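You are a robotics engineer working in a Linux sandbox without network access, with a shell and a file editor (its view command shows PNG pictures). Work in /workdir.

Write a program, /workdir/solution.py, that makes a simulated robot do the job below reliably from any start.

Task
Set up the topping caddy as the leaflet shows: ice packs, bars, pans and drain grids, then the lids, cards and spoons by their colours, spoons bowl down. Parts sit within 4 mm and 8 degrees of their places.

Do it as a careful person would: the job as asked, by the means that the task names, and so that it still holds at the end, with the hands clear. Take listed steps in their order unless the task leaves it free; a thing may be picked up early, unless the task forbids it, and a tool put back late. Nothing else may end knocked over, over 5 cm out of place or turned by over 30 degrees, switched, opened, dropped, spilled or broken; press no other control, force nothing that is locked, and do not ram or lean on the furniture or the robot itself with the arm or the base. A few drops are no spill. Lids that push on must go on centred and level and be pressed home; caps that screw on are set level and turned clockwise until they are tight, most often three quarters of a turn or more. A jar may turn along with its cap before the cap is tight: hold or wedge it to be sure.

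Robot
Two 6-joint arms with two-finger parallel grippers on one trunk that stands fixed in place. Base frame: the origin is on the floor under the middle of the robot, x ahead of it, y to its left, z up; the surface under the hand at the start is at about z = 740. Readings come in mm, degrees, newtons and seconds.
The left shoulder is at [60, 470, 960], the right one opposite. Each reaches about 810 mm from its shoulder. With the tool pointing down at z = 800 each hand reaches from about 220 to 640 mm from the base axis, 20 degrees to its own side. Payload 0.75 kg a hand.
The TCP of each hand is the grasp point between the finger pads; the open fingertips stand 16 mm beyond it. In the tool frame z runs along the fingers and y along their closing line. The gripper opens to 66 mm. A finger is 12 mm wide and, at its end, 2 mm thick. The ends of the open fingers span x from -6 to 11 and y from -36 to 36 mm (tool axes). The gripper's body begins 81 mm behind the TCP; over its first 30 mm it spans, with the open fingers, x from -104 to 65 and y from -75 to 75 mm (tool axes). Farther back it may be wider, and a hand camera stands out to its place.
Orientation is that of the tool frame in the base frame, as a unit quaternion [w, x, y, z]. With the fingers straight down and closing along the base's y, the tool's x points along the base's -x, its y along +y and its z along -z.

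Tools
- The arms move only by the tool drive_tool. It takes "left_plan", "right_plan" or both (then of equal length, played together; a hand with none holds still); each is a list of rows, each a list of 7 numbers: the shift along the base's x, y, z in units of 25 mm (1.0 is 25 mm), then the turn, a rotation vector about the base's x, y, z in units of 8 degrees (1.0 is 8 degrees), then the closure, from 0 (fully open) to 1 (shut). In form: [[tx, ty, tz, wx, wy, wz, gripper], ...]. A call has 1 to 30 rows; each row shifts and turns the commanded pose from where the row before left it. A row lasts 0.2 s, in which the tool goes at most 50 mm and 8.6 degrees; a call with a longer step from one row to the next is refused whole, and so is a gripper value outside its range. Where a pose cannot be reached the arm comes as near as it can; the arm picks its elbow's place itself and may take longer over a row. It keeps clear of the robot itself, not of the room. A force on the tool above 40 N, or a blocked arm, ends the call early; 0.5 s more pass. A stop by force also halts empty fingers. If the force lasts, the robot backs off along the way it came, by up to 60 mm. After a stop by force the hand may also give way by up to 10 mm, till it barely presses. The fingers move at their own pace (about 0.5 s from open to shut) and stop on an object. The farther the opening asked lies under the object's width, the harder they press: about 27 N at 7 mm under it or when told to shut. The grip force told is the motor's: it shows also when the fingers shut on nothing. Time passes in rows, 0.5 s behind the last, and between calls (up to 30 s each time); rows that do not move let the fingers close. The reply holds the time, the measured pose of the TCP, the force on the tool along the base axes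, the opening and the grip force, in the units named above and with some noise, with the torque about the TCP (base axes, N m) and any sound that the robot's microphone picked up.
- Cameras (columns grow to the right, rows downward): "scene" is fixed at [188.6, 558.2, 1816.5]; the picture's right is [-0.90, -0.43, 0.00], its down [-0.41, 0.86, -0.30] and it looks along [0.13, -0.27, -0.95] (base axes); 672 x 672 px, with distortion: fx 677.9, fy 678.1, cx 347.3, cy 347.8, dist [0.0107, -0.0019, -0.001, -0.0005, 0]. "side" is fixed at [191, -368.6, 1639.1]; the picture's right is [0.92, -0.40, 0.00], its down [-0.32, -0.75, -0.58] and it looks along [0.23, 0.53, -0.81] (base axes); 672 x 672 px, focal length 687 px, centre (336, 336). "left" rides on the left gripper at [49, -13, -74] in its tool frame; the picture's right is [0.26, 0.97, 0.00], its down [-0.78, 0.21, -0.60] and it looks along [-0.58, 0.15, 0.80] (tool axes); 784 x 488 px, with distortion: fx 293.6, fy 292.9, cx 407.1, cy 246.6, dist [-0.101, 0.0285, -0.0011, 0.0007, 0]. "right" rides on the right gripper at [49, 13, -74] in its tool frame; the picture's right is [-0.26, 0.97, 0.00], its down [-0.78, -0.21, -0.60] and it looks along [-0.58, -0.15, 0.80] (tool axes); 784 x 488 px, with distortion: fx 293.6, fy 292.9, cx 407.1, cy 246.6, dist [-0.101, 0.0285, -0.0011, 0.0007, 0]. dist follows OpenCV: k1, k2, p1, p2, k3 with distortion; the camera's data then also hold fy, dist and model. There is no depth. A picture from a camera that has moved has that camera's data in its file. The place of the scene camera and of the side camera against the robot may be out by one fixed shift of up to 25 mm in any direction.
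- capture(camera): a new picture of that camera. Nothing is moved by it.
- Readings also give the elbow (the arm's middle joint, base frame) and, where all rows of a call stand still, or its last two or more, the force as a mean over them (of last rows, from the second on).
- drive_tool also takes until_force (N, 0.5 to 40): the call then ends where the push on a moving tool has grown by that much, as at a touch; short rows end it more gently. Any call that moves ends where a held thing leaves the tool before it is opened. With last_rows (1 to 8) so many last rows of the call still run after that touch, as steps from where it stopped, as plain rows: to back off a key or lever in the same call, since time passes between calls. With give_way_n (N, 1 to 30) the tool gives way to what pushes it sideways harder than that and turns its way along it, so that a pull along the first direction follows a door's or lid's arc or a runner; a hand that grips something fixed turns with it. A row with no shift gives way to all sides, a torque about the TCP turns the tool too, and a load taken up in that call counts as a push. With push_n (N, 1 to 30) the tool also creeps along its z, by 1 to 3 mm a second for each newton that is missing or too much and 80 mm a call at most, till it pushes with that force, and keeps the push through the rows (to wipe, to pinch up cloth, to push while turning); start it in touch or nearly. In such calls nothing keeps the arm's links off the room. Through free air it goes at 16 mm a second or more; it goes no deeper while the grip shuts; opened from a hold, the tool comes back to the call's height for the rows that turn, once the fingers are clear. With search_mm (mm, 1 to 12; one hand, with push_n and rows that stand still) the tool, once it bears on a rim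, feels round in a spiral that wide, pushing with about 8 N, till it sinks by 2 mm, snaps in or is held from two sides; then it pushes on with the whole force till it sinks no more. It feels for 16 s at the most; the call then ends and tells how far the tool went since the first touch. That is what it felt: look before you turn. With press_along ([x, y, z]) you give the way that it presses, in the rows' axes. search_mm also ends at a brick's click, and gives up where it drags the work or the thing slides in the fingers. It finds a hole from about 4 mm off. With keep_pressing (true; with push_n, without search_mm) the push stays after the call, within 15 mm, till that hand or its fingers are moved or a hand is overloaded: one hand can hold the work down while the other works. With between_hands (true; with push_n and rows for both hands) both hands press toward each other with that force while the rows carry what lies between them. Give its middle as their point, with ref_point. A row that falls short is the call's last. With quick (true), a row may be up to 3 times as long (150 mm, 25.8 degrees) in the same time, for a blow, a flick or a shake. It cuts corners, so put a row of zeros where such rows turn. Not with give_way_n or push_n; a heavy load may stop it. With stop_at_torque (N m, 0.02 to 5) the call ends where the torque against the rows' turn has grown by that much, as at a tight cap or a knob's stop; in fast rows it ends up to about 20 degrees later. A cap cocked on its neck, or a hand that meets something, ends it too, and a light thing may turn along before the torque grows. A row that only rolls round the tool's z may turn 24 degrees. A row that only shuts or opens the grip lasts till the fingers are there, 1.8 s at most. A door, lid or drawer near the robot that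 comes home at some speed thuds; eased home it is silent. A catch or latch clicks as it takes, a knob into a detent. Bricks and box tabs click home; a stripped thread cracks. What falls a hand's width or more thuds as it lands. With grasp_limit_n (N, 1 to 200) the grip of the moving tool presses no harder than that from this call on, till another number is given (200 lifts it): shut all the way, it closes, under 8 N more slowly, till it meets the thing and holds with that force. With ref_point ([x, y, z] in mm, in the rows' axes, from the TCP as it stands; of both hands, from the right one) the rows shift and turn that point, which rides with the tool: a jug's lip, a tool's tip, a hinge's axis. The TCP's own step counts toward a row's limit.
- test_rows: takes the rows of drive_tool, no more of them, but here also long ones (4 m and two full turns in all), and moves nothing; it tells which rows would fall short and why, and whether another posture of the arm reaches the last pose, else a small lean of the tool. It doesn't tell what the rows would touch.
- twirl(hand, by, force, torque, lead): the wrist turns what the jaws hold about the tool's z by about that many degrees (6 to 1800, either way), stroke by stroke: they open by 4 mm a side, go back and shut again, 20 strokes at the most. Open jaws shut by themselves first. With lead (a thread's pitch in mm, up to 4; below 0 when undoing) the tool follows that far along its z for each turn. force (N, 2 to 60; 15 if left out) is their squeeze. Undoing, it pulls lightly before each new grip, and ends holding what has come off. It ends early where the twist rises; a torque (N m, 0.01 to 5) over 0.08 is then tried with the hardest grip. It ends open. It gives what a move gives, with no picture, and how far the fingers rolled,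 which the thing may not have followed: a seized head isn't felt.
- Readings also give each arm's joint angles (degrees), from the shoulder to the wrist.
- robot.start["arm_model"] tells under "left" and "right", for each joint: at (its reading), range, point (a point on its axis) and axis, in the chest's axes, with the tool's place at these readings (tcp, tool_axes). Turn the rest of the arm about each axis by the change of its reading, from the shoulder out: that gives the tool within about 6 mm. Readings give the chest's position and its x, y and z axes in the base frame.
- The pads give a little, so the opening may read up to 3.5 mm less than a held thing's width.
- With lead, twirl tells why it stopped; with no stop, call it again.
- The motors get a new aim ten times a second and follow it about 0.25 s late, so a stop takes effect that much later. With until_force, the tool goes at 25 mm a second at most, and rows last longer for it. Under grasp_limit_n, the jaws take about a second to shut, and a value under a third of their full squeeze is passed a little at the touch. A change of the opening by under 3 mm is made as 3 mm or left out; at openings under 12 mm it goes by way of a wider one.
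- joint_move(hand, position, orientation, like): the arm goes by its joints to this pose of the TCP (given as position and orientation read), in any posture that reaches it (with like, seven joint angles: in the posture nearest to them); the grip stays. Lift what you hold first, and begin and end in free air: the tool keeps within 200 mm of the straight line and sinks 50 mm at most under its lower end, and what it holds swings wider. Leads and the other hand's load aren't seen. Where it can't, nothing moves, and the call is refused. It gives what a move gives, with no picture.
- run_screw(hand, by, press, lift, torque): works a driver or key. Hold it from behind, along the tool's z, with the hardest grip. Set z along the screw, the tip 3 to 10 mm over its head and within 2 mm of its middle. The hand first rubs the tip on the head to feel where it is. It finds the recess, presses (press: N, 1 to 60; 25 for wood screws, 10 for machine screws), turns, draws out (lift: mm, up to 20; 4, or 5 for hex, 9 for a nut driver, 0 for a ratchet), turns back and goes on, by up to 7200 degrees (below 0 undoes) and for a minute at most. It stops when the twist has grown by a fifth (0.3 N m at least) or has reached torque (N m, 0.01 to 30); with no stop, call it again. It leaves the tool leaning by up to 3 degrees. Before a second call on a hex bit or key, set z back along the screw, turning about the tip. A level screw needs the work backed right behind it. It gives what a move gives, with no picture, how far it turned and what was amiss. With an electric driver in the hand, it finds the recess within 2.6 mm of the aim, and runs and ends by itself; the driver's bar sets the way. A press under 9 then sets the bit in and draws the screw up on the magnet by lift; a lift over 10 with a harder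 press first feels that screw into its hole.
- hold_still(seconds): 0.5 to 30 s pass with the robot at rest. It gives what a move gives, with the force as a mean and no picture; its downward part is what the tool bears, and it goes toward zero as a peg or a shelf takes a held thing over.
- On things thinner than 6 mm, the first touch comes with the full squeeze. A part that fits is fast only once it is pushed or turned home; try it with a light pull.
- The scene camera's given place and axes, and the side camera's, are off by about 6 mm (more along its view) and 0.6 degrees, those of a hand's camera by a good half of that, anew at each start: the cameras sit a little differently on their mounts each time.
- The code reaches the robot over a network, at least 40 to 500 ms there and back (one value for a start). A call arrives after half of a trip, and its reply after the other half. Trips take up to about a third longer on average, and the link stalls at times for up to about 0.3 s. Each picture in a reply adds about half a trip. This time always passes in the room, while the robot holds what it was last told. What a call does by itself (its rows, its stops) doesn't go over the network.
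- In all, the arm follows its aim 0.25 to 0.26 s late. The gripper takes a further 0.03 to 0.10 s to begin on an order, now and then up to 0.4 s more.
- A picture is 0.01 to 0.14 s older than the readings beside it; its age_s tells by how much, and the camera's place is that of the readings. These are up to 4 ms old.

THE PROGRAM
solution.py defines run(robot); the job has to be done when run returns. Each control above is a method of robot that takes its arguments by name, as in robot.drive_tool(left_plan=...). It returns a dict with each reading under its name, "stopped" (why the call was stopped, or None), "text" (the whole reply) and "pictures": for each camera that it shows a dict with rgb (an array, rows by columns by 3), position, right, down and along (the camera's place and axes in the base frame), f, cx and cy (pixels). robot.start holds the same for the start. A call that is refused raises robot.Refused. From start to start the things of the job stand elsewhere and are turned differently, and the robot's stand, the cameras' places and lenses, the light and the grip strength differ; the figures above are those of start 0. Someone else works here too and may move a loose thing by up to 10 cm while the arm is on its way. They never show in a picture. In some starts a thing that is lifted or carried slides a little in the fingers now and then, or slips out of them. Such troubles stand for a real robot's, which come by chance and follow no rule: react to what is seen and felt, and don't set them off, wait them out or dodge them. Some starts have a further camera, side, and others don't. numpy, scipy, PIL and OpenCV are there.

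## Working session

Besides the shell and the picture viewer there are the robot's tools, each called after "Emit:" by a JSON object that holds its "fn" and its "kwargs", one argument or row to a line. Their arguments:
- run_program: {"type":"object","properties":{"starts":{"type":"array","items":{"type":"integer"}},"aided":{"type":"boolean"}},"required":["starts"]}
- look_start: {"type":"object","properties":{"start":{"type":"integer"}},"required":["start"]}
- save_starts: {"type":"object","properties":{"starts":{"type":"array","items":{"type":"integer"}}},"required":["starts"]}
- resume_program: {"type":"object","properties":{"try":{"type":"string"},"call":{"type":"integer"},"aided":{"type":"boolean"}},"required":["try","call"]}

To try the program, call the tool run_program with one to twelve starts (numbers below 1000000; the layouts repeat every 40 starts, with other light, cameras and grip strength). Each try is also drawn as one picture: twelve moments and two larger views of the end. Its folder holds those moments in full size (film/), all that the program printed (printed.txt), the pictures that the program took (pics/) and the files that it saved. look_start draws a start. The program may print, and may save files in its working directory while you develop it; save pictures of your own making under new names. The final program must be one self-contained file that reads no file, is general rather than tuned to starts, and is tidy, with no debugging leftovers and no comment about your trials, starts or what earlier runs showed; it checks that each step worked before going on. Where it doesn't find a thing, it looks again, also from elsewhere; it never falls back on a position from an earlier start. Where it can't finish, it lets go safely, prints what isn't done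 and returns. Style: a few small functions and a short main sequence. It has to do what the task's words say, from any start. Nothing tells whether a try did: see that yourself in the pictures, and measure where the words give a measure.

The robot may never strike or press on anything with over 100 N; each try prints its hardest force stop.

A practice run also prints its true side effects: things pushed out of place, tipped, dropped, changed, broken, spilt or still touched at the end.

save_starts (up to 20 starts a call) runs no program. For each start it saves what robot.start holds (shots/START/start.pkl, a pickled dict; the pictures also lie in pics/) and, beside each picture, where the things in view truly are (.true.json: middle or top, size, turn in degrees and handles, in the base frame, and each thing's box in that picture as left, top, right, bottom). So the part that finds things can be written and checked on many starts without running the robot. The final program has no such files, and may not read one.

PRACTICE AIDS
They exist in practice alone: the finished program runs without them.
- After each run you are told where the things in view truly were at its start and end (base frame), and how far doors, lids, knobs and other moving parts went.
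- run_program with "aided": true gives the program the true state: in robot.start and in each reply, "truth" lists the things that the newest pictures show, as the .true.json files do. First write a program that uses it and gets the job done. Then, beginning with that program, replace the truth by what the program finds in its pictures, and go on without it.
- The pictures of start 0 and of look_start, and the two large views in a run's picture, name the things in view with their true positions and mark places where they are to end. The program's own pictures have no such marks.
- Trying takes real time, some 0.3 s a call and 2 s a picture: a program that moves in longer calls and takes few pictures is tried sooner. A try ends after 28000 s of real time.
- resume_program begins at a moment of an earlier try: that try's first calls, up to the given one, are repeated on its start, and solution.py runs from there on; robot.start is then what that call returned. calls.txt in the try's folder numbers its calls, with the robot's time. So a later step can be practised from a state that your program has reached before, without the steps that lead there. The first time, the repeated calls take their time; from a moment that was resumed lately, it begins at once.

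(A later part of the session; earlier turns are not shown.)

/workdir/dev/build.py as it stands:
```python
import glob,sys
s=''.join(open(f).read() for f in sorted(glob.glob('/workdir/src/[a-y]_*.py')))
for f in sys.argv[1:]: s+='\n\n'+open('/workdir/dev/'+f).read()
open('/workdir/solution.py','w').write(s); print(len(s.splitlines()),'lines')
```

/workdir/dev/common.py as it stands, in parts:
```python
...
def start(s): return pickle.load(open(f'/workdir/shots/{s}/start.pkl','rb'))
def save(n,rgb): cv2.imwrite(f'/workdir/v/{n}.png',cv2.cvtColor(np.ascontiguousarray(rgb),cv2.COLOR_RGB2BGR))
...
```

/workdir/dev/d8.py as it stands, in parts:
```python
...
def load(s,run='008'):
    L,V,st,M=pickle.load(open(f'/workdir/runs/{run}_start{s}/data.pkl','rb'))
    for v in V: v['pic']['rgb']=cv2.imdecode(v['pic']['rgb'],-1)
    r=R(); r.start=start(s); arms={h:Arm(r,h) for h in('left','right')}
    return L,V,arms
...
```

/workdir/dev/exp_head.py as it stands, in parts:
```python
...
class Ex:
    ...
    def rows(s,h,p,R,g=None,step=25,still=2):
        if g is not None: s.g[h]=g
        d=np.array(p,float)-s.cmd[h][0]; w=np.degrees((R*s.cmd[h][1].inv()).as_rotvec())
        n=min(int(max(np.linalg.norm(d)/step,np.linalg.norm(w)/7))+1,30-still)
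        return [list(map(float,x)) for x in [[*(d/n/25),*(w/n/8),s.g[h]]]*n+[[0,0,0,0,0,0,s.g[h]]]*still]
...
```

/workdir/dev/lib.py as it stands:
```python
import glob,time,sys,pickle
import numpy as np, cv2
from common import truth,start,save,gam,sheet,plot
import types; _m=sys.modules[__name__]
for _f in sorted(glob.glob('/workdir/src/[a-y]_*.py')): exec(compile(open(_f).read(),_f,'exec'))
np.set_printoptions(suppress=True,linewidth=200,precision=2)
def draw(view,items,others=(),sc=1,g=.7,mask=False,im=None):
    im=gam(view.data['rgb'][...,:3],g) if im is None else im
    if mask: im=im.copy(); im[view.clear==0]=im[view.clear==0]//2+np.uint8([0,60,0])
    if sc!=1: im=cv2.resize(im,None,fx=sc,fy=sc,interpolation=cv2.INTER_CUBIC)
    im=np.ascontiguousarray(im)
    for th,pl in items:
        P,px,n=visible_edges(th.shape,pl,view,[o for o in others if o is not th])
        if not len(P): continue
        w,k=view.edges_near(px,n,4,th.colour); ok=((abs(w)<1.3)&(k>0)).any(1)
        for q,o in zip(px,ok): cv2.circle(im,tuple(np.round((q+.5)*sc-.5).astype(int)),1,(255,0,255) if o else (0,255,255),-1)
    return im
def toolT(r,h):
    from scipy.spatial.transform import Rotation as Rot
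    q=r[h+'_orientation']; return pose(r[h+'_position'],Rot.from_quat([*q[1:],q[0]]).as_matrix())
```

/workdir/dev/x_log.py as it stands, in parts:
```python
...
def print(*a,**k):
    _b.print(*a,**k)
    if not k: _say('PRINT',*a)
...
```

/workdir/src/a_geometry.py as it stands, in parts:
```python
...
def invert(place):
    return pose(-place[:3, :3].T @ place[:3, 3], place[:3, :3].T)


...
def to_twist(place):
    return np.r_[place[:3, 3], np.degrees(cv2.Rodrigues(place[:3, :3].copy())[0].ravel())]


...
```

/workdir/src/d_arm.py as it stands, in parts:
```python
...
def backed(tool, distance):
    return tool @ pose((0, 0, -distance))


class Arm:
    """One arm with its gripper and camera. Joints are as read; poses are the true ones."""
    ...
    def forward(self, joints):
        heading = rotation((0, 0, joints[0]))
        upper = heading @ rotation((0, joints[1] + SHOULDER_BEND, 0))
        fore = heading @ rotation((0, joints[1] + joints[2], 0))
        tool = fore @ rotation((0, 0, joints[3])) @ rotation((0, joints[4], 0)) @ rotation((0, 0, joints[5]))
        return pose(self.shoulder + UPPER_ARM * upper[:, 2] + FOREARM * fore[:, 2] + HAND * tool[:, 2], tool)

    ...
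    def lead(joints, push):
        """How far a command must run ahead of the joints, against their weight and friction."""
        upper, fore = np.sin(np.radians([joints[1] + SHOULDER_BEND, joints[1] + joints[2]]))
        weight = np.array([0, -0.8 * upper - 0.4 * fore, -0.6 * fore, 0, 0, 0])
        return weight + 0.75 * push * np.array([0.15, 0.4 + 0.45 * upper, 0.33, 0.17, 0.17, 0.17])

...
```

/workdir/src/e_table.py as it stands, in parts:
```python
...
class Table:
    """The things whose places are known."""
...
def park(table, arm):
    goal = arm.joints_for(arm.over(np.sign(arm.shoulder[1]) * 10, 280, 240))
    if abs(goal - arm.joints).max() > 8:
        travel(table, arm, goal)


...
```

View /workdir/v/a.png

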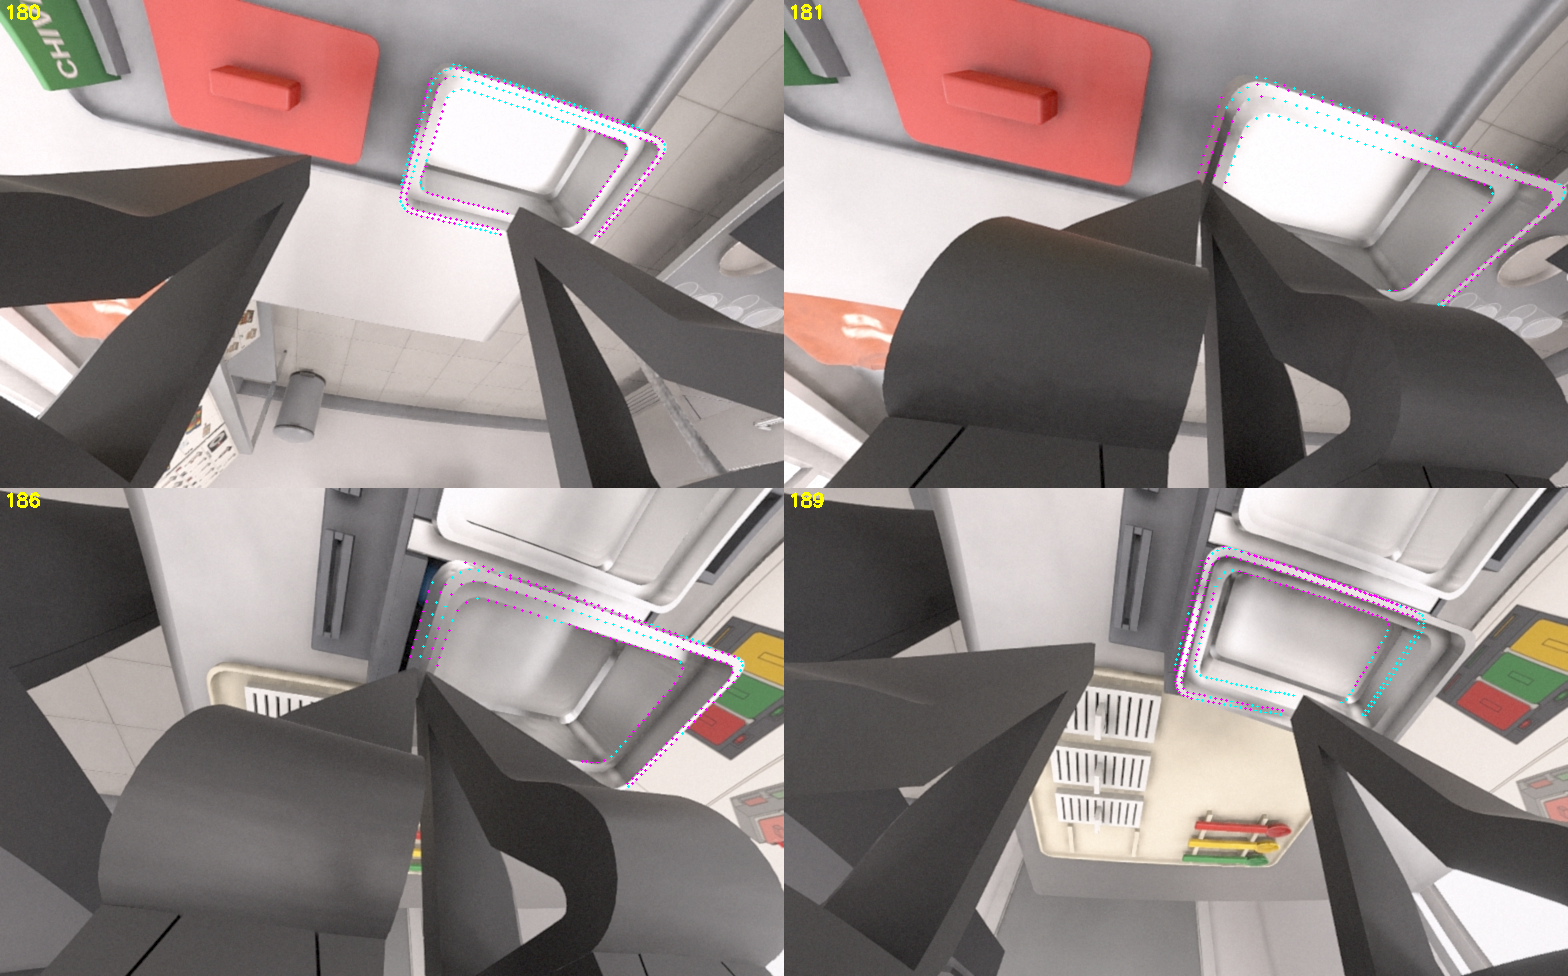

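```bash
cd /workdir/dev; cat > t4.py <<'EOF'
from lib import *
import itertools
class R: pass
r=R(); r.start=start(0); a=Arm(r,'left')
L=pickle.load(open('../runs/012_start0/probe.pkl','rb'))
for k,g in itertools.groupby(L,key=lambda e:e[:3]):
    if k[0]!=-30 or k[1]=='even': continue
    g=list(g); print(k); d=np.array([e[3]-e[4] for e in g]); m=d.mean(0)
    for e,x in zip(g,d): print('  ',x,'  c',e[3]-np.mean([e[3] for e in g],0),' cart',np.r_[(a.forward(e[4])[:3,3]-a.forward(e[3]-m)[:3,3])])
L=pickle.load(open('../runs/011_start0/L.pkl','rb'))
for j in (0,3,5):
    q0=[e for e in L if e[0]=='hold'][-1]
    print('joint',j)
    for e in L:
        if e[0]==j: print('  %.2f'%(e[1]-q0[1])[j],e[2]-q0[2])
EOF
python t4.py | head -130
```

```text
(-30, 'eased', 1.5)
   [ 0.03 -0.52  0.04  0.36 -0.21 -0.29]   c [ 0.04  0.33 -0.32  0.39 -0.09 -0.25]  cart [ 0.45 -0.4  -0.74]
   [ 0.02 -0.38 -0.05  0.44 -0.21 -0.45]   c [ 0.29 -0.1   0.   -0.34  0.26 -0.16]  cart [ 0.14 -0.37 -0.03]
   [ 0.11 -0.41 -0.04  0.13 -0.23  0.08]   c [-0.1   0.2  -0.19 -0.   -0.23 -0.27]  cart [ 0.14 -0.26 -0.24]
   [-0.08 -0.46  0.07  0.34 -0.37 -0.47]   c [-0.2  -0.22  0.17 -0.14  0.05  0.19]  cart [ 0.75  0.55 -0.18]
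   [-0.02 -0.33  0.03  0.33 -0.4  -0.18]   c [ 0.4   0.15 -0.   -0.14 -0.21  0.19]  cart [0.34 0.22 0.63]
   [ 0.11 -0.31  0.01  0.09 -0.48  0.03]   c [ 0.05 -0.34  0.06  0.25  0.15  0.14]  cart [-0.1   0.08  0.7 ]
   [ 0.08 -0.29 -0.35  0.29 -0.2   0.01]   c [-0.34 -0.01 -0.07 -0.32  0.18  0.09]  cart [-1.31  0.4  -0.87]
   [ 0.2  -0.26 -0.12  0.28 -0.21  0.18]   c [ 0.11 -0.22  0.24  0.04  0.07  0.01]  cart [-0.55 -1.12  0.58]
   [-0.12 -0.21 -0.3   0.47 -0.03 -0.82]   c [-0.25  0.22  0.11  0.26 -0.18  0.05]  cart [0.14 0.91 0.15]
(-30, 'single', 1.5)
   [-0.02 -0.34 -0.18  0.11 -0.13 -0.12]   c [ 0.29 -0.18 -0.09 -0.38 -0.11  0.16]  cart [ 1.44  0.64 -1.68]
   [ 0.24 -0.4   0.09  0.34 -0.6  -0.06]   c [ 0.05 -0.28  0.   -0.1   0.22 -0.09]  cart [-0.01 -1.79 -1.03]
   [-0.08  0.1  -0.59  0.18 -0.13 -0.3 ]   c [-0.04  0.29  0.28 -0.14  0.04 -0.16]  cart [ 0.05  1.74 -0.16]
   [ 0.12  0.15 -0.29  0.24 -0.23  0.03]   c [-0.42 -0.22 -0.07 -0.18 -0.06  0.01]  cart [ 0.5  -0.61  1.7 ]
   [ 0.13 -0.07 -0.04  0.32 -0.68  0.03]   c [0.27 0.24 0.34 0.17 0.16 0.28]  cart [ 0.03 -0.69  0.94]
   [-0.01  0.05 -0.54  0.44 -0.36 -0.23]   c [ 0.04  0.02 -0.23 -0.04 -0.14 -0.34]  cart [-1.07  0.93 -0.45]
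   [ 0.12 -0.03 -0.14  0.4  -0.67 -0.01]   c [-0.1   0.25 -0.06  0.18  0.11 -0.33]  cart [-0.51 -0.5   0.76]
   [ 0.03 -0.21 -0.21  0.28 -0.27  0.18]   c [ 0.26 -0.06 -0.06  0.24 -0.21  0.14]  cart [ 0.63  0.05 -0.84]
   [ 0.08  0.1  -0.35  0.37 -0.62 -0.17]   c [-0.36 -0.07 -0.11  0.24 -0.    0.33]  cart [-1.06  0.26  0.77]
(-30, 'eased', 0.5)
   [ 0.08 -0.31 -0.16  0.17 -0.12 -0.1 ]   c [ 0.11  0.06  0.05 -0.16 -0.16  0.35]  cart [ 0.29 -0.37 -0.38]
   [ 0.06 -0.07 -0.31  0.16 -0.06 -0.17]   c [-0.23  0.3   0.24 -0.12  0.04 -0.09]  cart [0.15 0.01 0.82]
   [ 0.08 -0.12 -0.36  0.22 -0.1  -0.12]   c [-0.08 -0.09 -0.35 -0.01  0.31 -0.17]  cart [-0.45  0.01  0.18]
   [ 0.06 -0.25 -0.13  0.29 -0.32 -0.3 ]   c [ 0.21 -0.14 -0.2   0.32 -0.46 -0.16]  cart [-0.14 -0.26  0.12]
   [ 0.08 -0.18 -0.38  0.18  0.05 -0.04]   c [ 0.41 -0.29  0.32  0.08  0.17  0.11]  cart [-0.18 -0.11 -0.36]
   [ 0.1  -0.16 -0.44  0.22  0.13 -0.09]   c [-0.1   0.11 -0.34 -0.05 -0.17 -0.02]  cart [-0.34 -0.26 -0.48]
   [-0.   -0.15 -0.26  0.14 -0.09 -0.11]   c [-0.29 -0.32  0.09 -0.1   0.16  0.09]  cart [0.43 0.45 0.4 ]
   [ 0.01 -0.22 -0.34  0.39  0.08 -0.32]   c [ 0.3   0.09  0.12 -0.18  0.15 -0.2 ]  cart [ 0.05 -0.21 -0.52]
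   [-0.02 -0.14 -0.31  0.16 -0.11 -0.14]   c [-0.33  0.28  0.07  0.21 -0.05  0.09]  cart [0.2  0.75 0.22]
(-30, 'single', 0.5)
   [-0.06 -0.26 -0.17  0.24 -0.29 -0.03]   c [-0.25 -0.14  0.25 -0.09 -0.21  0.51]  cart [0.31 0.47 0.33]
   [ 0.05 -0.32  0.05  0.27 -0.52  0.09]   c [-0.15  0.12 -0.17  0.03 -0.12 -0.14]  cart [ 0.19 -0.57  0.81]
   [ 0.05 -0.23 -0.33  0.3  -0.18 -0.09]   c [-0.24 -0.15 -0.13 -0.12  0.02  0.52]  cart [-0.7  -0.16 -0.21]
   [ 0.   -0.46 -0.16  0.24 -0.11 -0.11]   c [ 0.49  0.34  0.25  0.13  0.41 -0.23]  cart [ 0.36 -0.11 -1.17]
   [-0.1  -0.49 -0.03  0.13 -0.23  0.11]   c [-0.18 -0.   -0.21 -0.07 -0.13 -0.04]  cart [ 1.23  0.7  -0.79]
   [ 0.03 -0.48 -0.25  0.26 -0.13 -0.14]   c [-0.04 -0.21  0.31 -0.03  0.15 -0.22]  cart [-0.27 -0.04 -1.77]
   [ 0.12 -0.22 -0.32 -0.06 -0.08  0.16]   c [ 0.07  0.26 -0.16 -0.24 -0.32 -0.18]  cart [-0.12  0.01 -0.01]
   [ 0.22 -0.   -0.36 -0.05 -0.2   0.13]   c [-0.1   0.04  0.08  0.16 -0.08 -0.23]  cart [-0.78 -0.6   1.52]
   [ 0.04 -0.09 -0.26  0.11 -0.33 -0.23]   c [ 0.39 -0.24 -0.21  0.22  0.27  0.02]  cart [-0.24  0.3   1.29]
joint 0
  0.08 [-0.06  0.02  0.01  0.16  0.   -0.14]
  0.16 [-0.04  0.02  0.03  0.14 -0.01 -0.  ]
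  0.24 [ 0.04  0.09 -0.06  0.06  0.12  0.23]
  0.32 [ 0.15  0.12 -0.12  0.02  0.14  0.36]
  0.40 [ 0.2   0.11 -0.07  0.17  0.14  0.22]
  0.48 [ 0.24  0.08  0.01  0.23 -0.14  0.23]
  0.56 [ 0.47  0.1  -0.02 -0.01 -0.05  0.47]
  0.64 [ 0.5   0.05  0.17  0.   -0.19  0.39]
  0.56 [ 0.5   0.09  0.19  0.12 -0.12  0.21]
  0.48 [ 0.5   0.08  0.22  0.12 -0.14  0.21]
  0.40 [ 0.48  0.1   0.21  0.15 -0.14  0.03]
  0.32 [ 0.45  0.1   0.25  0.02 -0.22  0.08]
  0.24 [ 0.43  0.1   0.26  0.03 -0.22  0.05]
  0.16 [ 0.24  0.13  0.18  0.11  0.2  -0.18]
  0.08 [ 0.25  0.14  0.16  0.05  0.32 -0.03]
  0.00 [ 0.21  0.14  0.13  0.07  0.34 -0.08]
  -0.08 [ 0.06  0.09  0.27  0.11  0.13 -0.  ]
  -0.16 [-0.02  0.12  0.14  0.12  0.24  0.03]
  -0.24 [-0.15  0.17  0.02  0.09  0.43  0.14]
  -0.32 [-0.19  0.19 -0.04  0.08  0.47  0.25]
  -0.40 [-0.19  0.2  -0.09  0.08  0.5   0.24]
  -0.48 [-0.19  0.19 -0.03  0.08  0.45  0.25]
  -0.56 [-0.26  0.23 -0.14 -0.04  0.5   0.24]
  -0.64 [-0.43  0.2  -0.05  0.01  0.44  0.04]
  -0.56 [-0.46  0.21 -0.08  0.02  0.45  0.01]
  -0.48 [-0.46  0.21 -0.08  0.02  0.45  0.01]
  -0.40 [-0.45  0.23 -0.1   0.01  0.46  0.02]
  -0.32 [-0.44  0.23 -0.14  0.01  0.48  0.03]
  -0.24 [-0.4   0.25 -0.16 -0.02  0.49  0.2 ]
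  -0.16 [-0.26  0.23 -0.11  0.12  0.39  0.27]
  -0.08 [-0.18  0.27 -0.2  -0.07  0.5   0.33]
  0.00 [-0.17  0.27 -0.17 -0.07  0.48  0.35]
joint 3
  0.15 [ 0.05  0.17 -0.18 -0.07  0.01  0.45]
  0.30 [ 0.06  0.15 -0.13 -0.07 -0.02  0.46]
  0.45 [ 0.06  0.14 -0.08 -0.08 -0.07  0.47]
  0.60 [ 0.04  0.14 -0.09  0.83  0.01 -0.15]
  0.75 [ 0.03  0.2  -0.16  0.92  0.16 -0.1 ]
  0.90 [ 0.02  0.14 -0.02  0.92  0.09 -0.1 ]
  1.05 [ 0.02  0.15 -0.01  0.92  0.07 -0.1 ]
  1.20 [ 0.02  0.24 -0.19  1.15  0.32 -0.11]
  1.05 [ 0.08  0.19 -0.06  1.28  0.17  0.1 ]
  0.90 [ 0.08  0.2  -0.05  1.28  0.15  0.1 ]
  0.75 [0.04 0.19 0.   0.86 0.12 0.05]
  0.60 [0.03 0.18 0.02 0.87 0.12 0.04]
  0.45 [0.03 0.18 0.02 0.87 0.12 0.04]
  0.30 [0.06 0.16 0.03 0.27 0.12 0.27]
  0.15 [0.06 0.18 0.04 0.27 0.08 0.27]
  0.00 [0.06 0.18 0.04 0.27 0.08 0.27]
  -0.15 [ 0.07  0.27 -0.08 -0.26  0.37  0.54]
  -0.30 [ 0.07  0.27 -0.08 -0.26  0.37  0.54]
  -0.45 [ 0.03  0.28 -0.07 -0.16  0.35 -0.13]
  -0.60 [ 0.03  0.27 -0.08 -0.16  0.37 -0.13]
  -0.75 [-0.01  0.28 -0.1  -0.15  0.37 -0.18]
  -0.90 [ 0.01  0.29 -0.17 -1.23  0.46  0.52]
  -1.05 [-0.    0.24 -0.08 -1.17  0.3   0.37]
  -1.20 [-0.01  0.27 -0.12 -1.17  0.31  0.36]
  -1.05 [-0.01  0.27 -0.11 -1.17  0.29  0.36]
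  -0.90 [-0.    0.29 -0.13 -1.17  0.3   0.37]
  -0.75 [ 0.03  0.29 -0.13 -1.18  0.3   0.4 ]
  -0.60 [ 0.04  0.28 -0.09 -0.6   0.27  0.21]
  -0.45 [ 0.04  0.28 -0.09 -0.6   0.27  0.21]
  -0.30 [ 0.04  0.3  -0.11 -0.6   0.28  0.22]
  -0.15 [ 0.04  0.29 -0.12 -0.6   0.3   0.22]
  0.00 [ 0.02  0.29 -0.06 -0.02  0.24  0.03]
joint 5
  0.15 [-0.01  0.38 -0.09 -0.06  0.29  0.13]
  0.30 [ 0.02  0.39 -0.11 -0.07  0.3   0.17]
  0.45 [ 0.05  0.38 -0.1  -0.31  0.28  0.91]
  0.60 [ 0.05  0.38 -0.1  -0.31  0.28  0.91]
  0.75 [ 0.04  0.37 -0.1  -0.29  0.28  0.78]
  0.90 [ 0.01  0.38 -0.08  0.04  0.08  0.84]
  1.05 [ 0.05  0.37 -0.06 -0.15  0.05  1.19]
  1.20 [ 0.05  0.35 -0.03 -0.17  0.03  1.35]
  1.05 [ 0.06  0.37 -0.05 -0.17  0.04  1.35]
  0.90 [ 0.05  0.35 -0.03 -0.17  0.03  1.35]
  0.75 [ 0.05  0.35 -0.03 -0.17  0.03  1.35]
  0.60 [ 0.08  0.34 -0.   -0.27 -0.01  1.06]
  0.45 [ 0.08  0.34 -0.   -0.27 -0.01  1.06]
  0.30 [ 0.07  0.33  0.03 -0.27 -0.03  1.06]
  0.15 [ 0.07  0.33  0.04 -0.23 -0.03  0.78]
  0.00 [ 0.07  0.33  0.05 -0.23 -0.05  0.78]
  -0.15 [ 0.06  0.39 -0.04 -0.22  0.1   0.52]
  -0.30 [ 0.07  0.38 -0.02 -0.21  0.09  0.4 ]
  -0.45 [ 0.04  0.39 -0.03 -0.14  0.1  -0.03]
  -0.60 [ 0.04  0.39 -0.07 -0.14  0.12 -0.02]
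  -0.75 [ 0.04  0.39 -0.07 -0.14  0.12 -0.02]
  -0.90 [ 0.08  0.37 -0.03 -0.26  0.07 -0.14]
  -1.05 [ 0.09  0.35  0.01 -0.26  0.05 -0.14]Exception ignored on flushing sys.stdout:
BrokenPipeError: [Errno 32] Broken pipe
```

```bash
cd /workdir/runs/010_start11; awk '{c=substr($3,2)+0} (c>=1403 && c<=1424) || (c>=1623 && c<=1660)' log.txt | cut -c1-210
```

```text
 961 2174 c1403    R to [ 550.9 -238.4  798.4] d 31 miss [-1.  -0.6 -5.8] [-0.4  0.2 -0.1] q [26 49 66 -2 65 27] gap 10.8 F [ 2  1 -2] 
 961 2174 c1404    fit#365 yellow spoon pic [1404] sup 1.00 n 100 [ 0.2 -0.6 -0.5 -0.2 -0.8 -0.3]
 961 2174 c1404  plan 
 962 2174 c1404   -> ('hand over', 'right', np.float64(1.7), array([470. ,   0. , 850. ,  23.5, -23.5,  87.8]), 'hold', array([   0.6,   -7.9,   17. , -127.2, -126.4,   -0.6]))
 962 2174 c1404  hand_over 
 964 2183 c1406    TEXT left hand out of reach, approached as far as the arm can: row 4 (row 4: the arm would meet the robot's body; short by 19.0 mm and 0.0 degrees)
 964 2183 c1406    L to [319.2  -5.6 859.7] d 540 miss [-0.6  1.2 32. ] [0.6 0.  0. ] q [-82  49  83  86  84  77] gap 66.0 F [0 4 2] 
 965 2186 c1407    R to [478.7 -37.8 917.1] d 247 miss [-0.  -0.6 -3.7] [-0.6  0.7  0. ] q [39 42 59 24 64 30] gap 10.8 F [ 1  0 -2] 
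 966 2188 c1408    R to [477.9  -8.  865. ] d 57 miss [-0.5  0.6  7.5] [ 0.6 -0.6 -0.5] q [41 47 57 25 57 30] gap 10.8 F [-5 -5  0] 
 967 2188 c1409    fit#366 yellow spoon pic [1409] sup 0.99 n 99 [ 1.   0.8 -2.8 -0.2  1.7  0.5]
 968 2190 c1410    L to [362.9  -3.6 868.7] d 50 miss [-3.3 -5.2 23.5] [-1.  -0.1 -0.4] q [-77  50  81  89  80  78] gap 66.0 F [-2  5  2] 
 968 2190 c1411    fit#367 yellow spoon pic [1411] sup 0.58 n 79 [-0.4 -1.8 -1.5  0.2  0.   1. ]
 968 2190 c1411    close_on 
 969 2193 c1412      L to [377.6  -4.2 865.4] d 33 miss [-0.6 -1.8 10.6] [-1.1 -0.1 -0.1] q [-75  53  78  90  79  78] gap 23.2 F [-1  4  2] 
 969 2195 c1413      L to [389.5  -3.5 864.4] d 17 miss [-0.5  1.7  0.3] [ 0.2  0.1 -0.2] q [-74  54  78  91  78  78] gap 23.2 F [-2  4  1] 
 970 2196 c1414      L to [389.5  -3.5 864.4] d 2 miss [ 0.5  0.1 -0.8] [0.1 0.1 0.1] q [-74  55  77  91  78  78] gap 23.2 F [-2  4  3] 
 970 2198 c1415      L to [409.4  -2.3 862.6] d 19 miss [-0.3  0.7 -0.7] [ 0.  -0.2  0. ] q [-72  56  76  92  77  78] gap 23.2 F [-2  5  2] C
 971 2199 c1416      L grip 0 gap 10.8 force 33.1 moved [0.3 0.4 0.8 0.  0.  0. ]
 971 2200 c1417    R grip 30 gap 29.8 force 0.0 moved [-1.1  0.6  0.4 -0.2 -0.2 -0.3]
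 972 2203 c1418    R to [479.  -47.7 934.4] d 74 miss [ 2.   1.6 -5.9] [-0.3  0.1  0.4] q [38 40 60 24 65 29] gap 29.8 F [ 6  5 -1] 
 973 2203 c1419    fit#368 yellow spoon pic [1419] sup 0.86 n 78 [ 0.2 -0.2 -1.   0.3 -0.2 -0.7]
 973 2203 c1419  plan 
 973 2203 c1419   -> ('seat', 'left', np.float64(0.1), array([566.9, 220.5, 814.3,  63.4, -77.3, -77.7]), 'hold', array([ -0.1,  60.2,   3.1,  72.3, -73.5,  67.2]))
 973 2203 c1419  seat 
 974 2208 c1420    R to [ 335.7 -518.6  980. ] d 497 miss [ 0.2 -0.7  8.7] [ 1.   0.1 -0.1] q [-10 -13 118  -1  75  -1] gap 29.8 F [ 4 -1  0] 
 977 2216 c1422    L to [564.1 221.1 954.3] d 287 miss [ 7.6  5.7 -8.6] [2.3 1.8 3.9] q [-26  48  37   0  94 -19] gap 10.8 F [11 -5  1] 
 978 2216 c1423    fit#369 yellow spoon pic [1423] sup 0.69 n 71 [-1.3  0.4  1.  -1.  -2.8  0.6]
 978 2216 c1423    fit#370 caddy pic [1423] sup 0.79 n 160 [-1.3 -1.7 -0.1 -0.2 -0.2 -0.1]
 978 2216 c1423    lower 
 979 2218 c1424      L to [562.  222.9 935.7] d 14 miss [ 3.7 -3.5 -2.3] [0.5 1.3 2.2] q [-25  48  39  -4  93 -18] gap 10.8 F [10 -6  1] 
1093 2480 c1623    fit#402 green spoon pic [1623] sup 0.99 n 103 [ 0.2 -0.6  1.5 -0.1 -0.6 -0.3]
1093 2480 c1623  plan 
1094 2480 c1623   -> ('hand over', 'right', np.float64(1.8), array([470. ,   0. , 850. ,  23.5, -23.5,  87.8]), 'hold', array([   0.6,   -7.9,   19. , -127.3, -126.6,   -0.5]))
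1094 2480 c1623  hand_over 
1096 2489 c1625    TEXT left hand out of reach, approached as far as the arm can: row 3 (row 3: the arm would meet the robot's body; short by 13.0 mm and 3.0 degrees)
1096 2489 c1625    L to [320.1 -10.  867.3] d 548 miss [ 2.9 14.2 22.6] [ 2.5  5.1 -1.2] q [-81  45  84  78  79  84] gap 66.0 F [-1  6  2] 
1097 2492 c1626    R to [478.5 -38.8 918.8] d 279 miss [ 1.7  0.4 -1.7] [-0.4 -0.1 -0.7] q [39 41 60 24 62 30] gap 10.8 F [ 0  0 -2] 
1098 2494 c1627    R to [477.9  -9.  866.8] d 58 miss [-1.1 -0.2  5.4] [ 0.4 -0.5  0.2] q [41 47 58 25 58 30] gap 10.8 F [-5 -5  0] 
1099 2494 c1628    fit#403 green spoon pic [1628] sup 0.95 n 101 [ 0.7  0.4 -1.1 -0.3  0.2  0.1]
1099 2496 c1629    L to [362.8  -6.7 866.3] d 48 miss [-6.2  5.6 20.4] [ 1.4  3.4 -2. ] q [-77  48  82  83  77  83] gap 66.0 F [-2  4  1] 
1100 2496 c1630    fit#404 green spoon pic [1630] sup 0.68 n 84 [-0.5 -2.5 -0.3  1.3  0.   0.7]
1100 2496 c1630    close_on 
1101 2499 c1631      L to [378.3  -7.8 865.2] d 31 miss [-2.2  2.9 19.9] [ 0.3  1.4 -1.7] q [-75  50  77  84  77  84] gap 23.2 F [-2  4  1] 
1101 2501 c1632      L to [390.1  -6.5 863.3] d 26 miss [-1.   3.1 15.3] [-1.   0.2 -0.6] q [-74  52  75  85  78  82] gap 23.2 F [-2  6  2] 
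1102 2502 c1633      L to [390.1  -6.5 863.3] d 16 miss [-1.1  5.4 10.1] [-0.1 -0.2  0.1] q [-74  53  75  85  78  82] gap 23.2 F [-1  6  1] 
1103 2504 c1634      L to [390.1  -6.5 863.3] d 12 miss [-0.1  1.6  0.5] [ 0.4 -0.2  0.2] q [-74  55  73  85  79  83] gap 23.2 F [-2  5  3] 
1103 2505 c1635      L to [390.1  -6.5 863.3] d 2 miss [-0.5  0.9 -0.5] [0.1 0.1 0. ] q [-74  55  73  85  78  82] gap 23.2 F [0 4 0] 
1103 2506 c1636      L to [390.1  -6.5 863.3] d 1 miss [-0.  -0.3  0.2] [-0.1  0.1 -0. ] q [-74  55  73  85  78  82] gap 23.2 F [0 6 1] 
1104 2508 c1637      L to [409.7  -4.2 860.2] d 20 miss [-0.3  0.5 -1.7] [-0.3  0.3 -0.2] q [-72  56  72  86  76  82] gap 23.2 F [-2  5  2] C
1104 2510 c1638      L grip 0 gap 10.8 force 33.2 moved [ 0.9  0.3  1.5  0.2 -0.1  0.2]
1105 2511 c1639    R grip 30 gap 29.8 force 0.0 moved [-1.4  0.3  0.4 -0.4  0.1 -0.1]
1106 2514 c1640    R to [478.7 -48.8 936.1] d 76 miss [ 1.7  0.9 -7. ] [-0.3  0.4 -0.2] q [38 39 61 24 64 29] gap 29.8 F [ 6  5 -1] 
1106 2514 c1641    fit#405 green spoon pic [1641] sup 0.92 n 88 [-0.1  0.5 -0.1  0.8  0.6 -0.9]
1106 2514 c1641  plan 
1106 2514 c1641   -> ('seat', 'left', np.float64(0.1), array([550. , 147.7, 813.4,  63.3, -77.4, -77.6]), 'hold', array([  0.7,  61.1,   4.5,  76. , -78. ,  63.9]))
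1106 2514 c1641  seat 
1108 2519 c1642    R to [ 335.7 -518.6  980. ] d 495 miss [0.9 0.9 7.4] [ 1.2 -0.1  0.2] q [-10 -13 118  -1  75  -1] gap 29.8 F [4 0 1] 
1110 2524 c1643    TEXT left hand out of reach, approached as far as the arm can: row 25 (row 25: the arm is stretched; short by 3.0 mm and 4.0 degrees)
1110 2525 c1644    TEXT left hand out of reach, approached as far as the arm can: row 1 (row 1: the arm is stretched; short by 7.0 mm and 6.0 degrees)
1110 2525 c1644    L to [545.9 148.  952. ] d 224 miss [-10.2 -25.7  28. ] [ 33.5  -5.  -41.3] q [-45  60  11  29 105  19] gap 10.8 F [0 0 0] 
1111 2525 c1645    fit#406 green spoon pic [1645] sup 0.93 n 88 [-1.1  0.3  2.  -0.3  0.5  0.7]
1111 2525 c1645    fit#407 caddy pic [1645] sup 0.84 n 189 [ 0.1  1.5  0.5 -0.3  0.  -0. ]
1111 2525 c1645    lower 
1112 2530 c1646      L to [545.4 147.4 935.8] d 51 miss [ -5.3 -18.5  33.1] [ 31.4  -5.2 -38.5] q [-44  53  27  26  96  12] gap 10.8 F [-6  5 -2] 
1113 2533 c1647      L to [545.4 147.4 935.8] d 38 miss [  1.8 -10.3  41.1] [ 29.5  -5.6 -35.1] q [-43  53  25  25  97  10] gap 10.8 F [-8  6 -2] 
1115 2537 c1648      L to [545.4 147.4 935.8] d 42 miss [ 8.2 -2.2 44.4] [ 27.6  -5.5 -32. ] q [-41  54  23  24  98   9] gap 10.8 F [-5  4 -2] 
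1116 2541 c1649      L to [545.4 147.4 935.8] d 45 miss [14.6  6.2 43.2] [ 25.4  -5.5 -28.7] q [-40  53  24  22  97   6] gap 10.8 F [ 8 -6  1] 
1117 2544 c1650      L to [545.4 147.4 935.8] d 46 miss [21.2 15.8 53.5] [ 23.4  -6.  -25. ] q [-38  53  21  21  99   4] gap 10.8 F [ 4 -4  1] 
1118 2548 c1651      L to [545.4 147.4 927.8] d 67 miss [26.4 24.8 56.6] [ 21.8  -5.9 -22. ] q [-37  52  25  20  96   1] gap 10.8 F [ 9 -6  2] C
1118 2548 c1651     -> False
1119 2552 c1652    L to [545.4 147.4 947.8] d 51 miss [24.9 28.3 71.6] [ 22.4  -7.4 -23.4] q [-37  55  11  22 104   6] gap 10.8 F [-2  1  2] 
1119 2552 c1653    fit#408 green spoon pic [1653] sup 0.91 n 87 [-0.6  0.2  0.6 -0.2 -0.   0.9]
1119 2552 c1653    lower 
1120 2553 c1654      TEXT left hand out of reach, approached as far as the arm can: row 1 (row 1: the arm is stretched; short by 18.0 mm and 7.0 degrees)
1120 2553 c1654      L to [544.7 147.4 936.3] d 91 miss [25.6 28.3 83.1] [ 22.8  -7.4 -24.2] q [-37  55  11  22 104   6] gap 10.8 F [-1  1  0] 
1120 2554 c1655      TEXT left hand out of reach, approached as far as the arm can: row 2 (row 2: the arm is stretched; short by 20.0 mm and 7.0 degrees)
1120 2554 c1655      L to [544.7 147.4 936.3] d 91 miss [32.3 37.3 88.5] [ 27.4  -8.2 -29.1] q [-37  53  15  25 101  12] gap 10.8 F [1 0 0] 
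1121 2557 c1656      L to [544.7 147.4 936.3] d 101 miss [ 34.7  46.8 107.9] [ 25.1  -9.9 -26. ] q [-36  51  16  24 101  10] gap 10.8 F [-1  1  0] 
1122 2560 c1657      TEXT left hand out of reach, approached as far as the arm can: row 11 (row 11: the arm is stretched; short by 6.0 mm and 3.0 degrees)
1122 2560 c1657      L to [544.7 147.4 936.3] d 123 miss [ 47.2  69.8 144.5] [ 32.5 -13.4 -32.9] q [-35  49  15  30 100  21] gap 10.8 F [-2  2 -1] 
1123 2565 c1658      TEXT left hand out of reach, approached as far as the arm can: row 18 (row 18: the arm is stretched; short by 7.0 mm and 4.0 degrees)
1123 2565 c1658      L to [544.7 147.4 936.3] d 167 miss [ 51.1  77.7 156.8] [ 34.1 -14.9 -33.8] q [-35  46  18  31  97  22] gap 10.8 F [-3  2 -2] 
1126 2574 c1660      L to [544.7 147.4 928.3] d 189 miss [ 47.5  76.  171.2] [ 32.1 -15.7 -30.8] q [-35  47  15  30  99  20] gap 10.8 F [-3  2 -1] C
1126 2574 c1660     -> False
```

```bash
cd /workdir; cat > dev/x_probe3.py <<'EOF'
import pickle
def run(robot):
    table, arms = Table(), [Arm(robot, "left"), Arm(robot, "right")]
    for a in arms:
        a.aim=a.forward(a.joints+a.lead(a.joints,0)); a.sag=np.zeros(6)
    for a in arms: park(table,a)
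    rng=np.random.default_rng(1); out=[]; a=arms[0]; n=0
    for _ in range(20000):
        q=rng.uniform([-100,-20,22,-150,14,-150],[-20,69,150,150,122,150]); t=a.forward(q); w=backed(t,200)[:3,3]
        if not(760<t[2,3]<1000 and t[0,3]>250 and t[2,2]<.2 and w[0]<270): continue
        mid=q.copy(); mid[0]+=30
        path=np.vstack([np.linspace(a.joints,mid,14)[1:],np.linspace(mid,q,9)[1:]]); aim=a.aim; rows=[]
        for j in path:
            p=a.forward(j); rows.append([*map(float,np.r_[p[:3,3]-aim[:3,3],to_twist(p@invert(aim))[3:]]/(25,25,25,8,8,8)),0.]); aim=p
        try: r=robot.test_rows(left_plan=rows); out.append((q,r['text']))
        except robot.Refused as e: out.append((q,'REFUSED '+str(e)))
        n+=1
        if n>=350: break
    pickle.dump(out,open('probe.pkl','wb'))
LIMIT=500
EOF
python dev/build.py x_probe3.py x_guard.py
```

```text
1553 lines
```

Emit:
{"fn": "run_program", "kwargs": {
  "starts": [0],
  "aided": true
}}

```text
start 0: the program ran to its end; ended at 35 s after 352 calls; force stops 0; side effects: none; picture: runs/013_start0/film.png
truly, at the start (base frame, mm): topping caddy middle [416.0, 248.0, 775.0], turned -22.0 degrees; ice pack middle [512.0, 42.0, 754.0], turned -93.0 degrees; pan bar middle [362.0, -138.0, 756.0], turned -90.0 degrees; ice pack middle [512.0, -36.0, 754.0], turned -87.0 degrees; pan bar middle [362.0, -174.0, 756.0], turned -90.0 degrees; topping pan middle [352.0, 660.0, 769.0], turned -90.0 degrees; drain grid middle [357.0, 44.0, 758.0], turned -90.0 degrees; yellow pan lid middle [493.0, 566.0, 758.0], turned -90.0 degrees; cheese card middle [584.0, 479.0, 764.0], turned -90.0 degrees; yellow topping spoon middle [530.0, -134.0, 753.0], turned 90.0 degrees; topping pan middle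 [352.0, 566.0, 769.0], turned -90.0 degrees; drain grid middle [357.0, -22.0, 758.0], turned -90.0 degrees; green pan lid middle [494.0, 472.0, 758.0], turned -90.0 degrees; chives card middle [583.0, 655.0, 764.0], turned -90.0 degrees; green topping spoon middle [530.0, -172.0, 753.0], turned 90.0 degrees; topping pan middle [353.0, 472.0, 769.0], turned -90.0 degrees
truly, at the end (base frame, mm): topping caddy middle [416.0, 248.0, 775.0], turned -22.0 degrees; ice pack middle [512.0, 42.0, 754.0], turned -93.0 degrees; pan bar middle [362.0, -138.0, 756.0], turned -90.0 degrees; ice pack middle [512.0, -36.0, 754.0], turned -87.0 degrees; pan bar middle [362.0, -174.0, 756.0], turned -90.0 degrees; topping pan middle [352.0, 660.0, 769.0], turned -90.0 degrees; drain grid middle [357.0, 44.0, 758.0], turned -90.0 degrees; yellow pan lid middle [493.0, 566.0, 758.0], turned -90.0 degrees; cheese card middle [584.0, 479.0, 764.0], turned -90.0 degrees; yellow topping spoon middle [530.0, -134.0, 753.0], turned 90.0 degrees; topping pan middle [352.0, 566.0, 769.0], turned -90.0 degrees; drain grid middle [357.0, -22.0, 758.0], turned -90.0 degrees; green pan lid middle [494.0, 472.0, 758.0], turned -90.0 degrees; chives card middle [583.0, 655.0, 764.0], turned -90.0 degrees; green topping spoon middle [530.0, -172.0, 753.0], turned 90.0 degrees; topping pan middle [353.0, 472.0, 769.0], turned -90.0 degrees
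calls 352 real 38 s, in robot 35 s, cpu 3 s alarm True
```

```bash
cd /workdir/dev; cat > t4.py <<'EOF'
from lib import *
import collections,re
class R: pass
r=R(); r.start=start(0); a=Arm(r,'left')
L=pickle.load(open('../runs/013_start0/probe.pkl','rb'))
print(collections.Counter(re.sub(r'[\d.]+','N',t)[:230] for q,t in L).most_common(8))
rows=[]
for q,t in L:
    T=a.forward(q); w=backed(T,200)[:3,3]; rows.append((w,T[:3,3],'body' in t,t))
im=np.full((700,1400,3),255,np.uint8)
for w,p,b,t in rows:
    c=(255,0,0) if b else (0,160,0) if 'short' not in t else (0,0,255)
    cv2.circle(im,(int(350-w[1]+200),int(500-w[0])),3,c,-1)
    cv2.circle(im,(int(800+np.hypot(w[0],w[1])),int(1300-w[2])),3,c,-1)
cv2.drawMarker(im,(550,500),(0,0,0)); save('a',im)
for w,p,b,t in sorted(rows,key=lambda r:-np.hypot(*r[0][:2])):
    if b: print(w.round(),p.round(),round(np.hypot(*w[:2])),t[:150].replace('\n',' '))
EOF
rm -f ../v/a.png; python t4.py | head -30 | cut -c1-1500
```

```text
[('every row is in reach', 288), ("left hand would fall short: row N, N (row N: the arm would meet the robot's body; short by N mm and N degrees; no clear posture reaches the last pose from here; it does with the tool turned by [-N, N, -N] degrees about the base ax", 4), ("left hand would fall short: row N, N, N (row N: the arm would meet the robot's body; short by N mm and N degrees; no clear posture reaches the last pose from here; it does with the tool turned by [N, N, -N] degrees about the base ", 4), ("left hand would fall short: row N, N (row N: the arm would meet the robot's body; short by N mm and N degrees; no clear posture reaches the last pose from here; it does with the tool turned by [-N, N, N] degrees about the base axe", 3), ("left hand would fall short: row N, N, N, N (row N: the arm would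 meet the robot's body; short by N mm and N degrees; no clear posture reaches the last pose from here)", 3), ("left hand would fall short: row N, N, N, N (row N: the arm would meet the robot's body; short by N mm and N degrees; no clear posture reaches the last pose from here; it does with the tool turned by [N, N, N] degrees about the bas", 3), ("left hand would fall short: row N (row N: the arm would meet the robot's body; short by N mm and N degrees; no clear posture reaches the last pose from here; it does with the tool turned by [-N, N, N] degrees about the base axes)", 3), ("left hand would fall short: row N, N, N, N, N, N (row N: the arm would meet the robot's body; sh
[256. 398. 887.] [277. 556. 766.] 474 left hand would fall short: row 12, 13, 14, 15, 16, 17, 18, 19, 20, 21 (row 12: the arm would meet the robot's body; short by 12.0 mm and 8.0 degrees;
[264. 386. 846.] [328. 574. 826.] 467 left hand would fall short: row 12, 13, 14, 15, 16, 17, 18, 19, 20, 21 (row 12: the arm would meet the robot's body; short by 3.0 mm and 4.0 degrees; 
[242. 380. 822.] [272. 569. 763.] 451 left hand would fall short: row 13, 14, 15 (row 13: the arm would meet the robot's body; short by 15.0 mm and 5.0 degrees; another posture of the arm 
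[188. 375. 797.] [325. 519. 821.] 419 left hand would fall short: row 13, 14, 15, 16, 17, 18, 19, 20, 21 (row 13: the arm would meet the robot's body; short by 17.0 mm and 11.0 degrees; no
[204. 359. 784.] [259. 167. 771.] 413 left hand would fall short: row 21 (row 21: the arm would meet the robot's body; short by 14.0 mm and 2.0 degrees; no clear posture reaches the last p
[205. 354. 802.] [285. 535. 772.] 409 left hand would fall short: row 13, 14, 15, 21 (row 13: the arm would meet the robot's body; short by 13.0 mm and 7.0 degrees; no clear posture reache
[154. 350. 782.] [343. 284. 781.] 382 left hand would fall short: row 14, 15, 16, 17, 18, 19, 20, 21 (row 14: the arm would meet the robot's body; short by 24.0 mm and 4.0 degrees; no clea
[179. 328. 805.] [306. 477. 765.] 373 left hand would fall short: row 18, 19, 20, 21 (row 18: the arm would meet the robot's body; short by 6.0 mm and 1.0 degrees; no clear posture reaches
[104. 336. 798.] [298. 383. 782.] 351 left hand would fall short: row 9, 10, 11, 12, 13, 14, 15, 16, 17, 18, 19, 20, 21 (row 9: the arm would meet the robot's body; short by 8.0 mm and 14.
[ 85. 332. 765.] [282. 367. 764.] 343 left hand would fall short: row 12, 13, 14, 15, 16, 17, 18, 19, 20, 21 (row 12: the arm would meet the robot's body; short by 18.0 mm and 11.0 degrees
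[171. 297. 819.] [316. 434. 836.] 343 left hand would fall short: row 11, 12, 13, 14, 15, 16, 17, 18, 19, 20, 21 (row 11: the arm would meet the robot's body; short by 5.0 mm and 8.0 degre
[205. 265. 973.] [274. 378. 823.] 335 left hand would fall short: row 20, 21 (row 20: the arm would meet the robot's body; short by 10.0 mm and 3.0 degrees; no clear posture reaches the la
[150. 279. 747.] [263. 443. 762.] 317 left hand would fall short: row 16, 17, 18, 19, 20, 21 (row 16: the arm would meet the robot's body; short by 9.0 mm and 3.0 degrees; no clear posture
[174. 261. 840.] [337. 376. 842.] 313 left hand would fall short: row 19, 20, 21 (row 19: the arm would meet the robot's body; short by 11.0 mm and 2.0 degrees; no clear posture reaches th
[156. 267. 842.] [352. 234. 858.] 309 left hand would fall short: row 18, 19, 20, 21 (row 18: the arm would meet the robot's body; short by 9.0 mm and 1.0 degrees; no clear posture reaches
[192. 235. 743.] [357. 344. 773.] 303 left hand would fall short: row 20, 21 (row 20: the arm would meet the robot's body; short by 16.0 mm and 3.0 degrees; no clear posture reaches the la
[126. 274. 866.] [303. 259. 775.] 301 left hand would fall short: row 18, 19, 20, 21 (row 18: the arm would meet the robot's body; short by 15.0 mm and 3.0 degrees; no clear posture reache
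[191. 232. 760.] [359. 337. 788.] 301 left hand would fall short: row 20, 21 (row 20: the arm would meet the robot's body; short by 18.0 mm and 3.0 degrees; no clear posture reaches the la
[156. 253. 968.] [260. 336. 818.] 297 left hand would fall short: row 15, 16, 17, 18, 19, 20, 21 (row 15: the arm would meet the robot's body; short by 4.0 mm and 1.0 degrees; no clear pos
[102. 271. 814.] [290. 216. 771.] 290 left hand would fall short: row 13, 14, 15, 16, 17, 18, 19, 20, 21 (row 13: the arm would meet the robot's body; short by 11.0 mm and 3.0 degrees; no 
[137. 253. 843.] [337. 258. 849.] 288 left hand would fall short: row 17, 18, 19, 20, 21 (row 17: the arm would meet the robot's body; short by 20.0 mm and 4.0 degrees; no clear posture re
[173. 227. 977.] [309. 260. 834.] 286 left hand would fall short: row 20, 21 (row 20: the arm would meet the robot's body; short by 20.0 mm and 4.0 degrees; no clear posture reaches the la
[178. 220. 788.] [267. 396. 821.] 283 left hand would fall short: row 19, 20, 21 (row 19: the arm would meet the robot's body; short by 9.0 mm and 2.0 degrees; no clear posture reaches the
[151. 237. 958.] [266. 213. 797.] 281 left hand would fall short: row 17, 18, 19, 20, 21 (row 17: the arm would meet the robot's body; short by 10.0 mm and 2.0 degrees; no clear posture re
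[195. 197. 842.] [393. 218. 844.] 277 left hand would fall short: row 21 (row 21: the arm would meet the robot's body; short by 6.0 mm and 1.0 degrees; no clear posture reaches the last po
[ 59. 261. 821.] [255. 293. 838.] 267 left hand would fall short: row 12, 13, 14, 15, 16, 17, 18, 19, 20, 21 (row 12: the arm would meet the robot's body; short by 12.0 mm and 7.0 degrees;
[156. 209. 845.] [313.  95. 796.] 261 left hand would fall short: row 19, 20, 21 (row 19: the arm would meet the robot's body; short by 26.0 mm and 3.0 degrees; no clear posture reaches th
[122. 229. 925.] [267. 144. 816.] 259 left hand would fall short: row 20, 21 (row 20: the arm would meet the robot's body; short by 20.0 mm and 3.0 degrees; no clear posture reaches the la
[117. 229. 915.] [261. 243. 777.] 257 left hand would fall short: row 20, 21 (row 20: the arm would meet the robot's body; short by 13.0 mm and 3.0 degrees; no clear posture reaches the la
```

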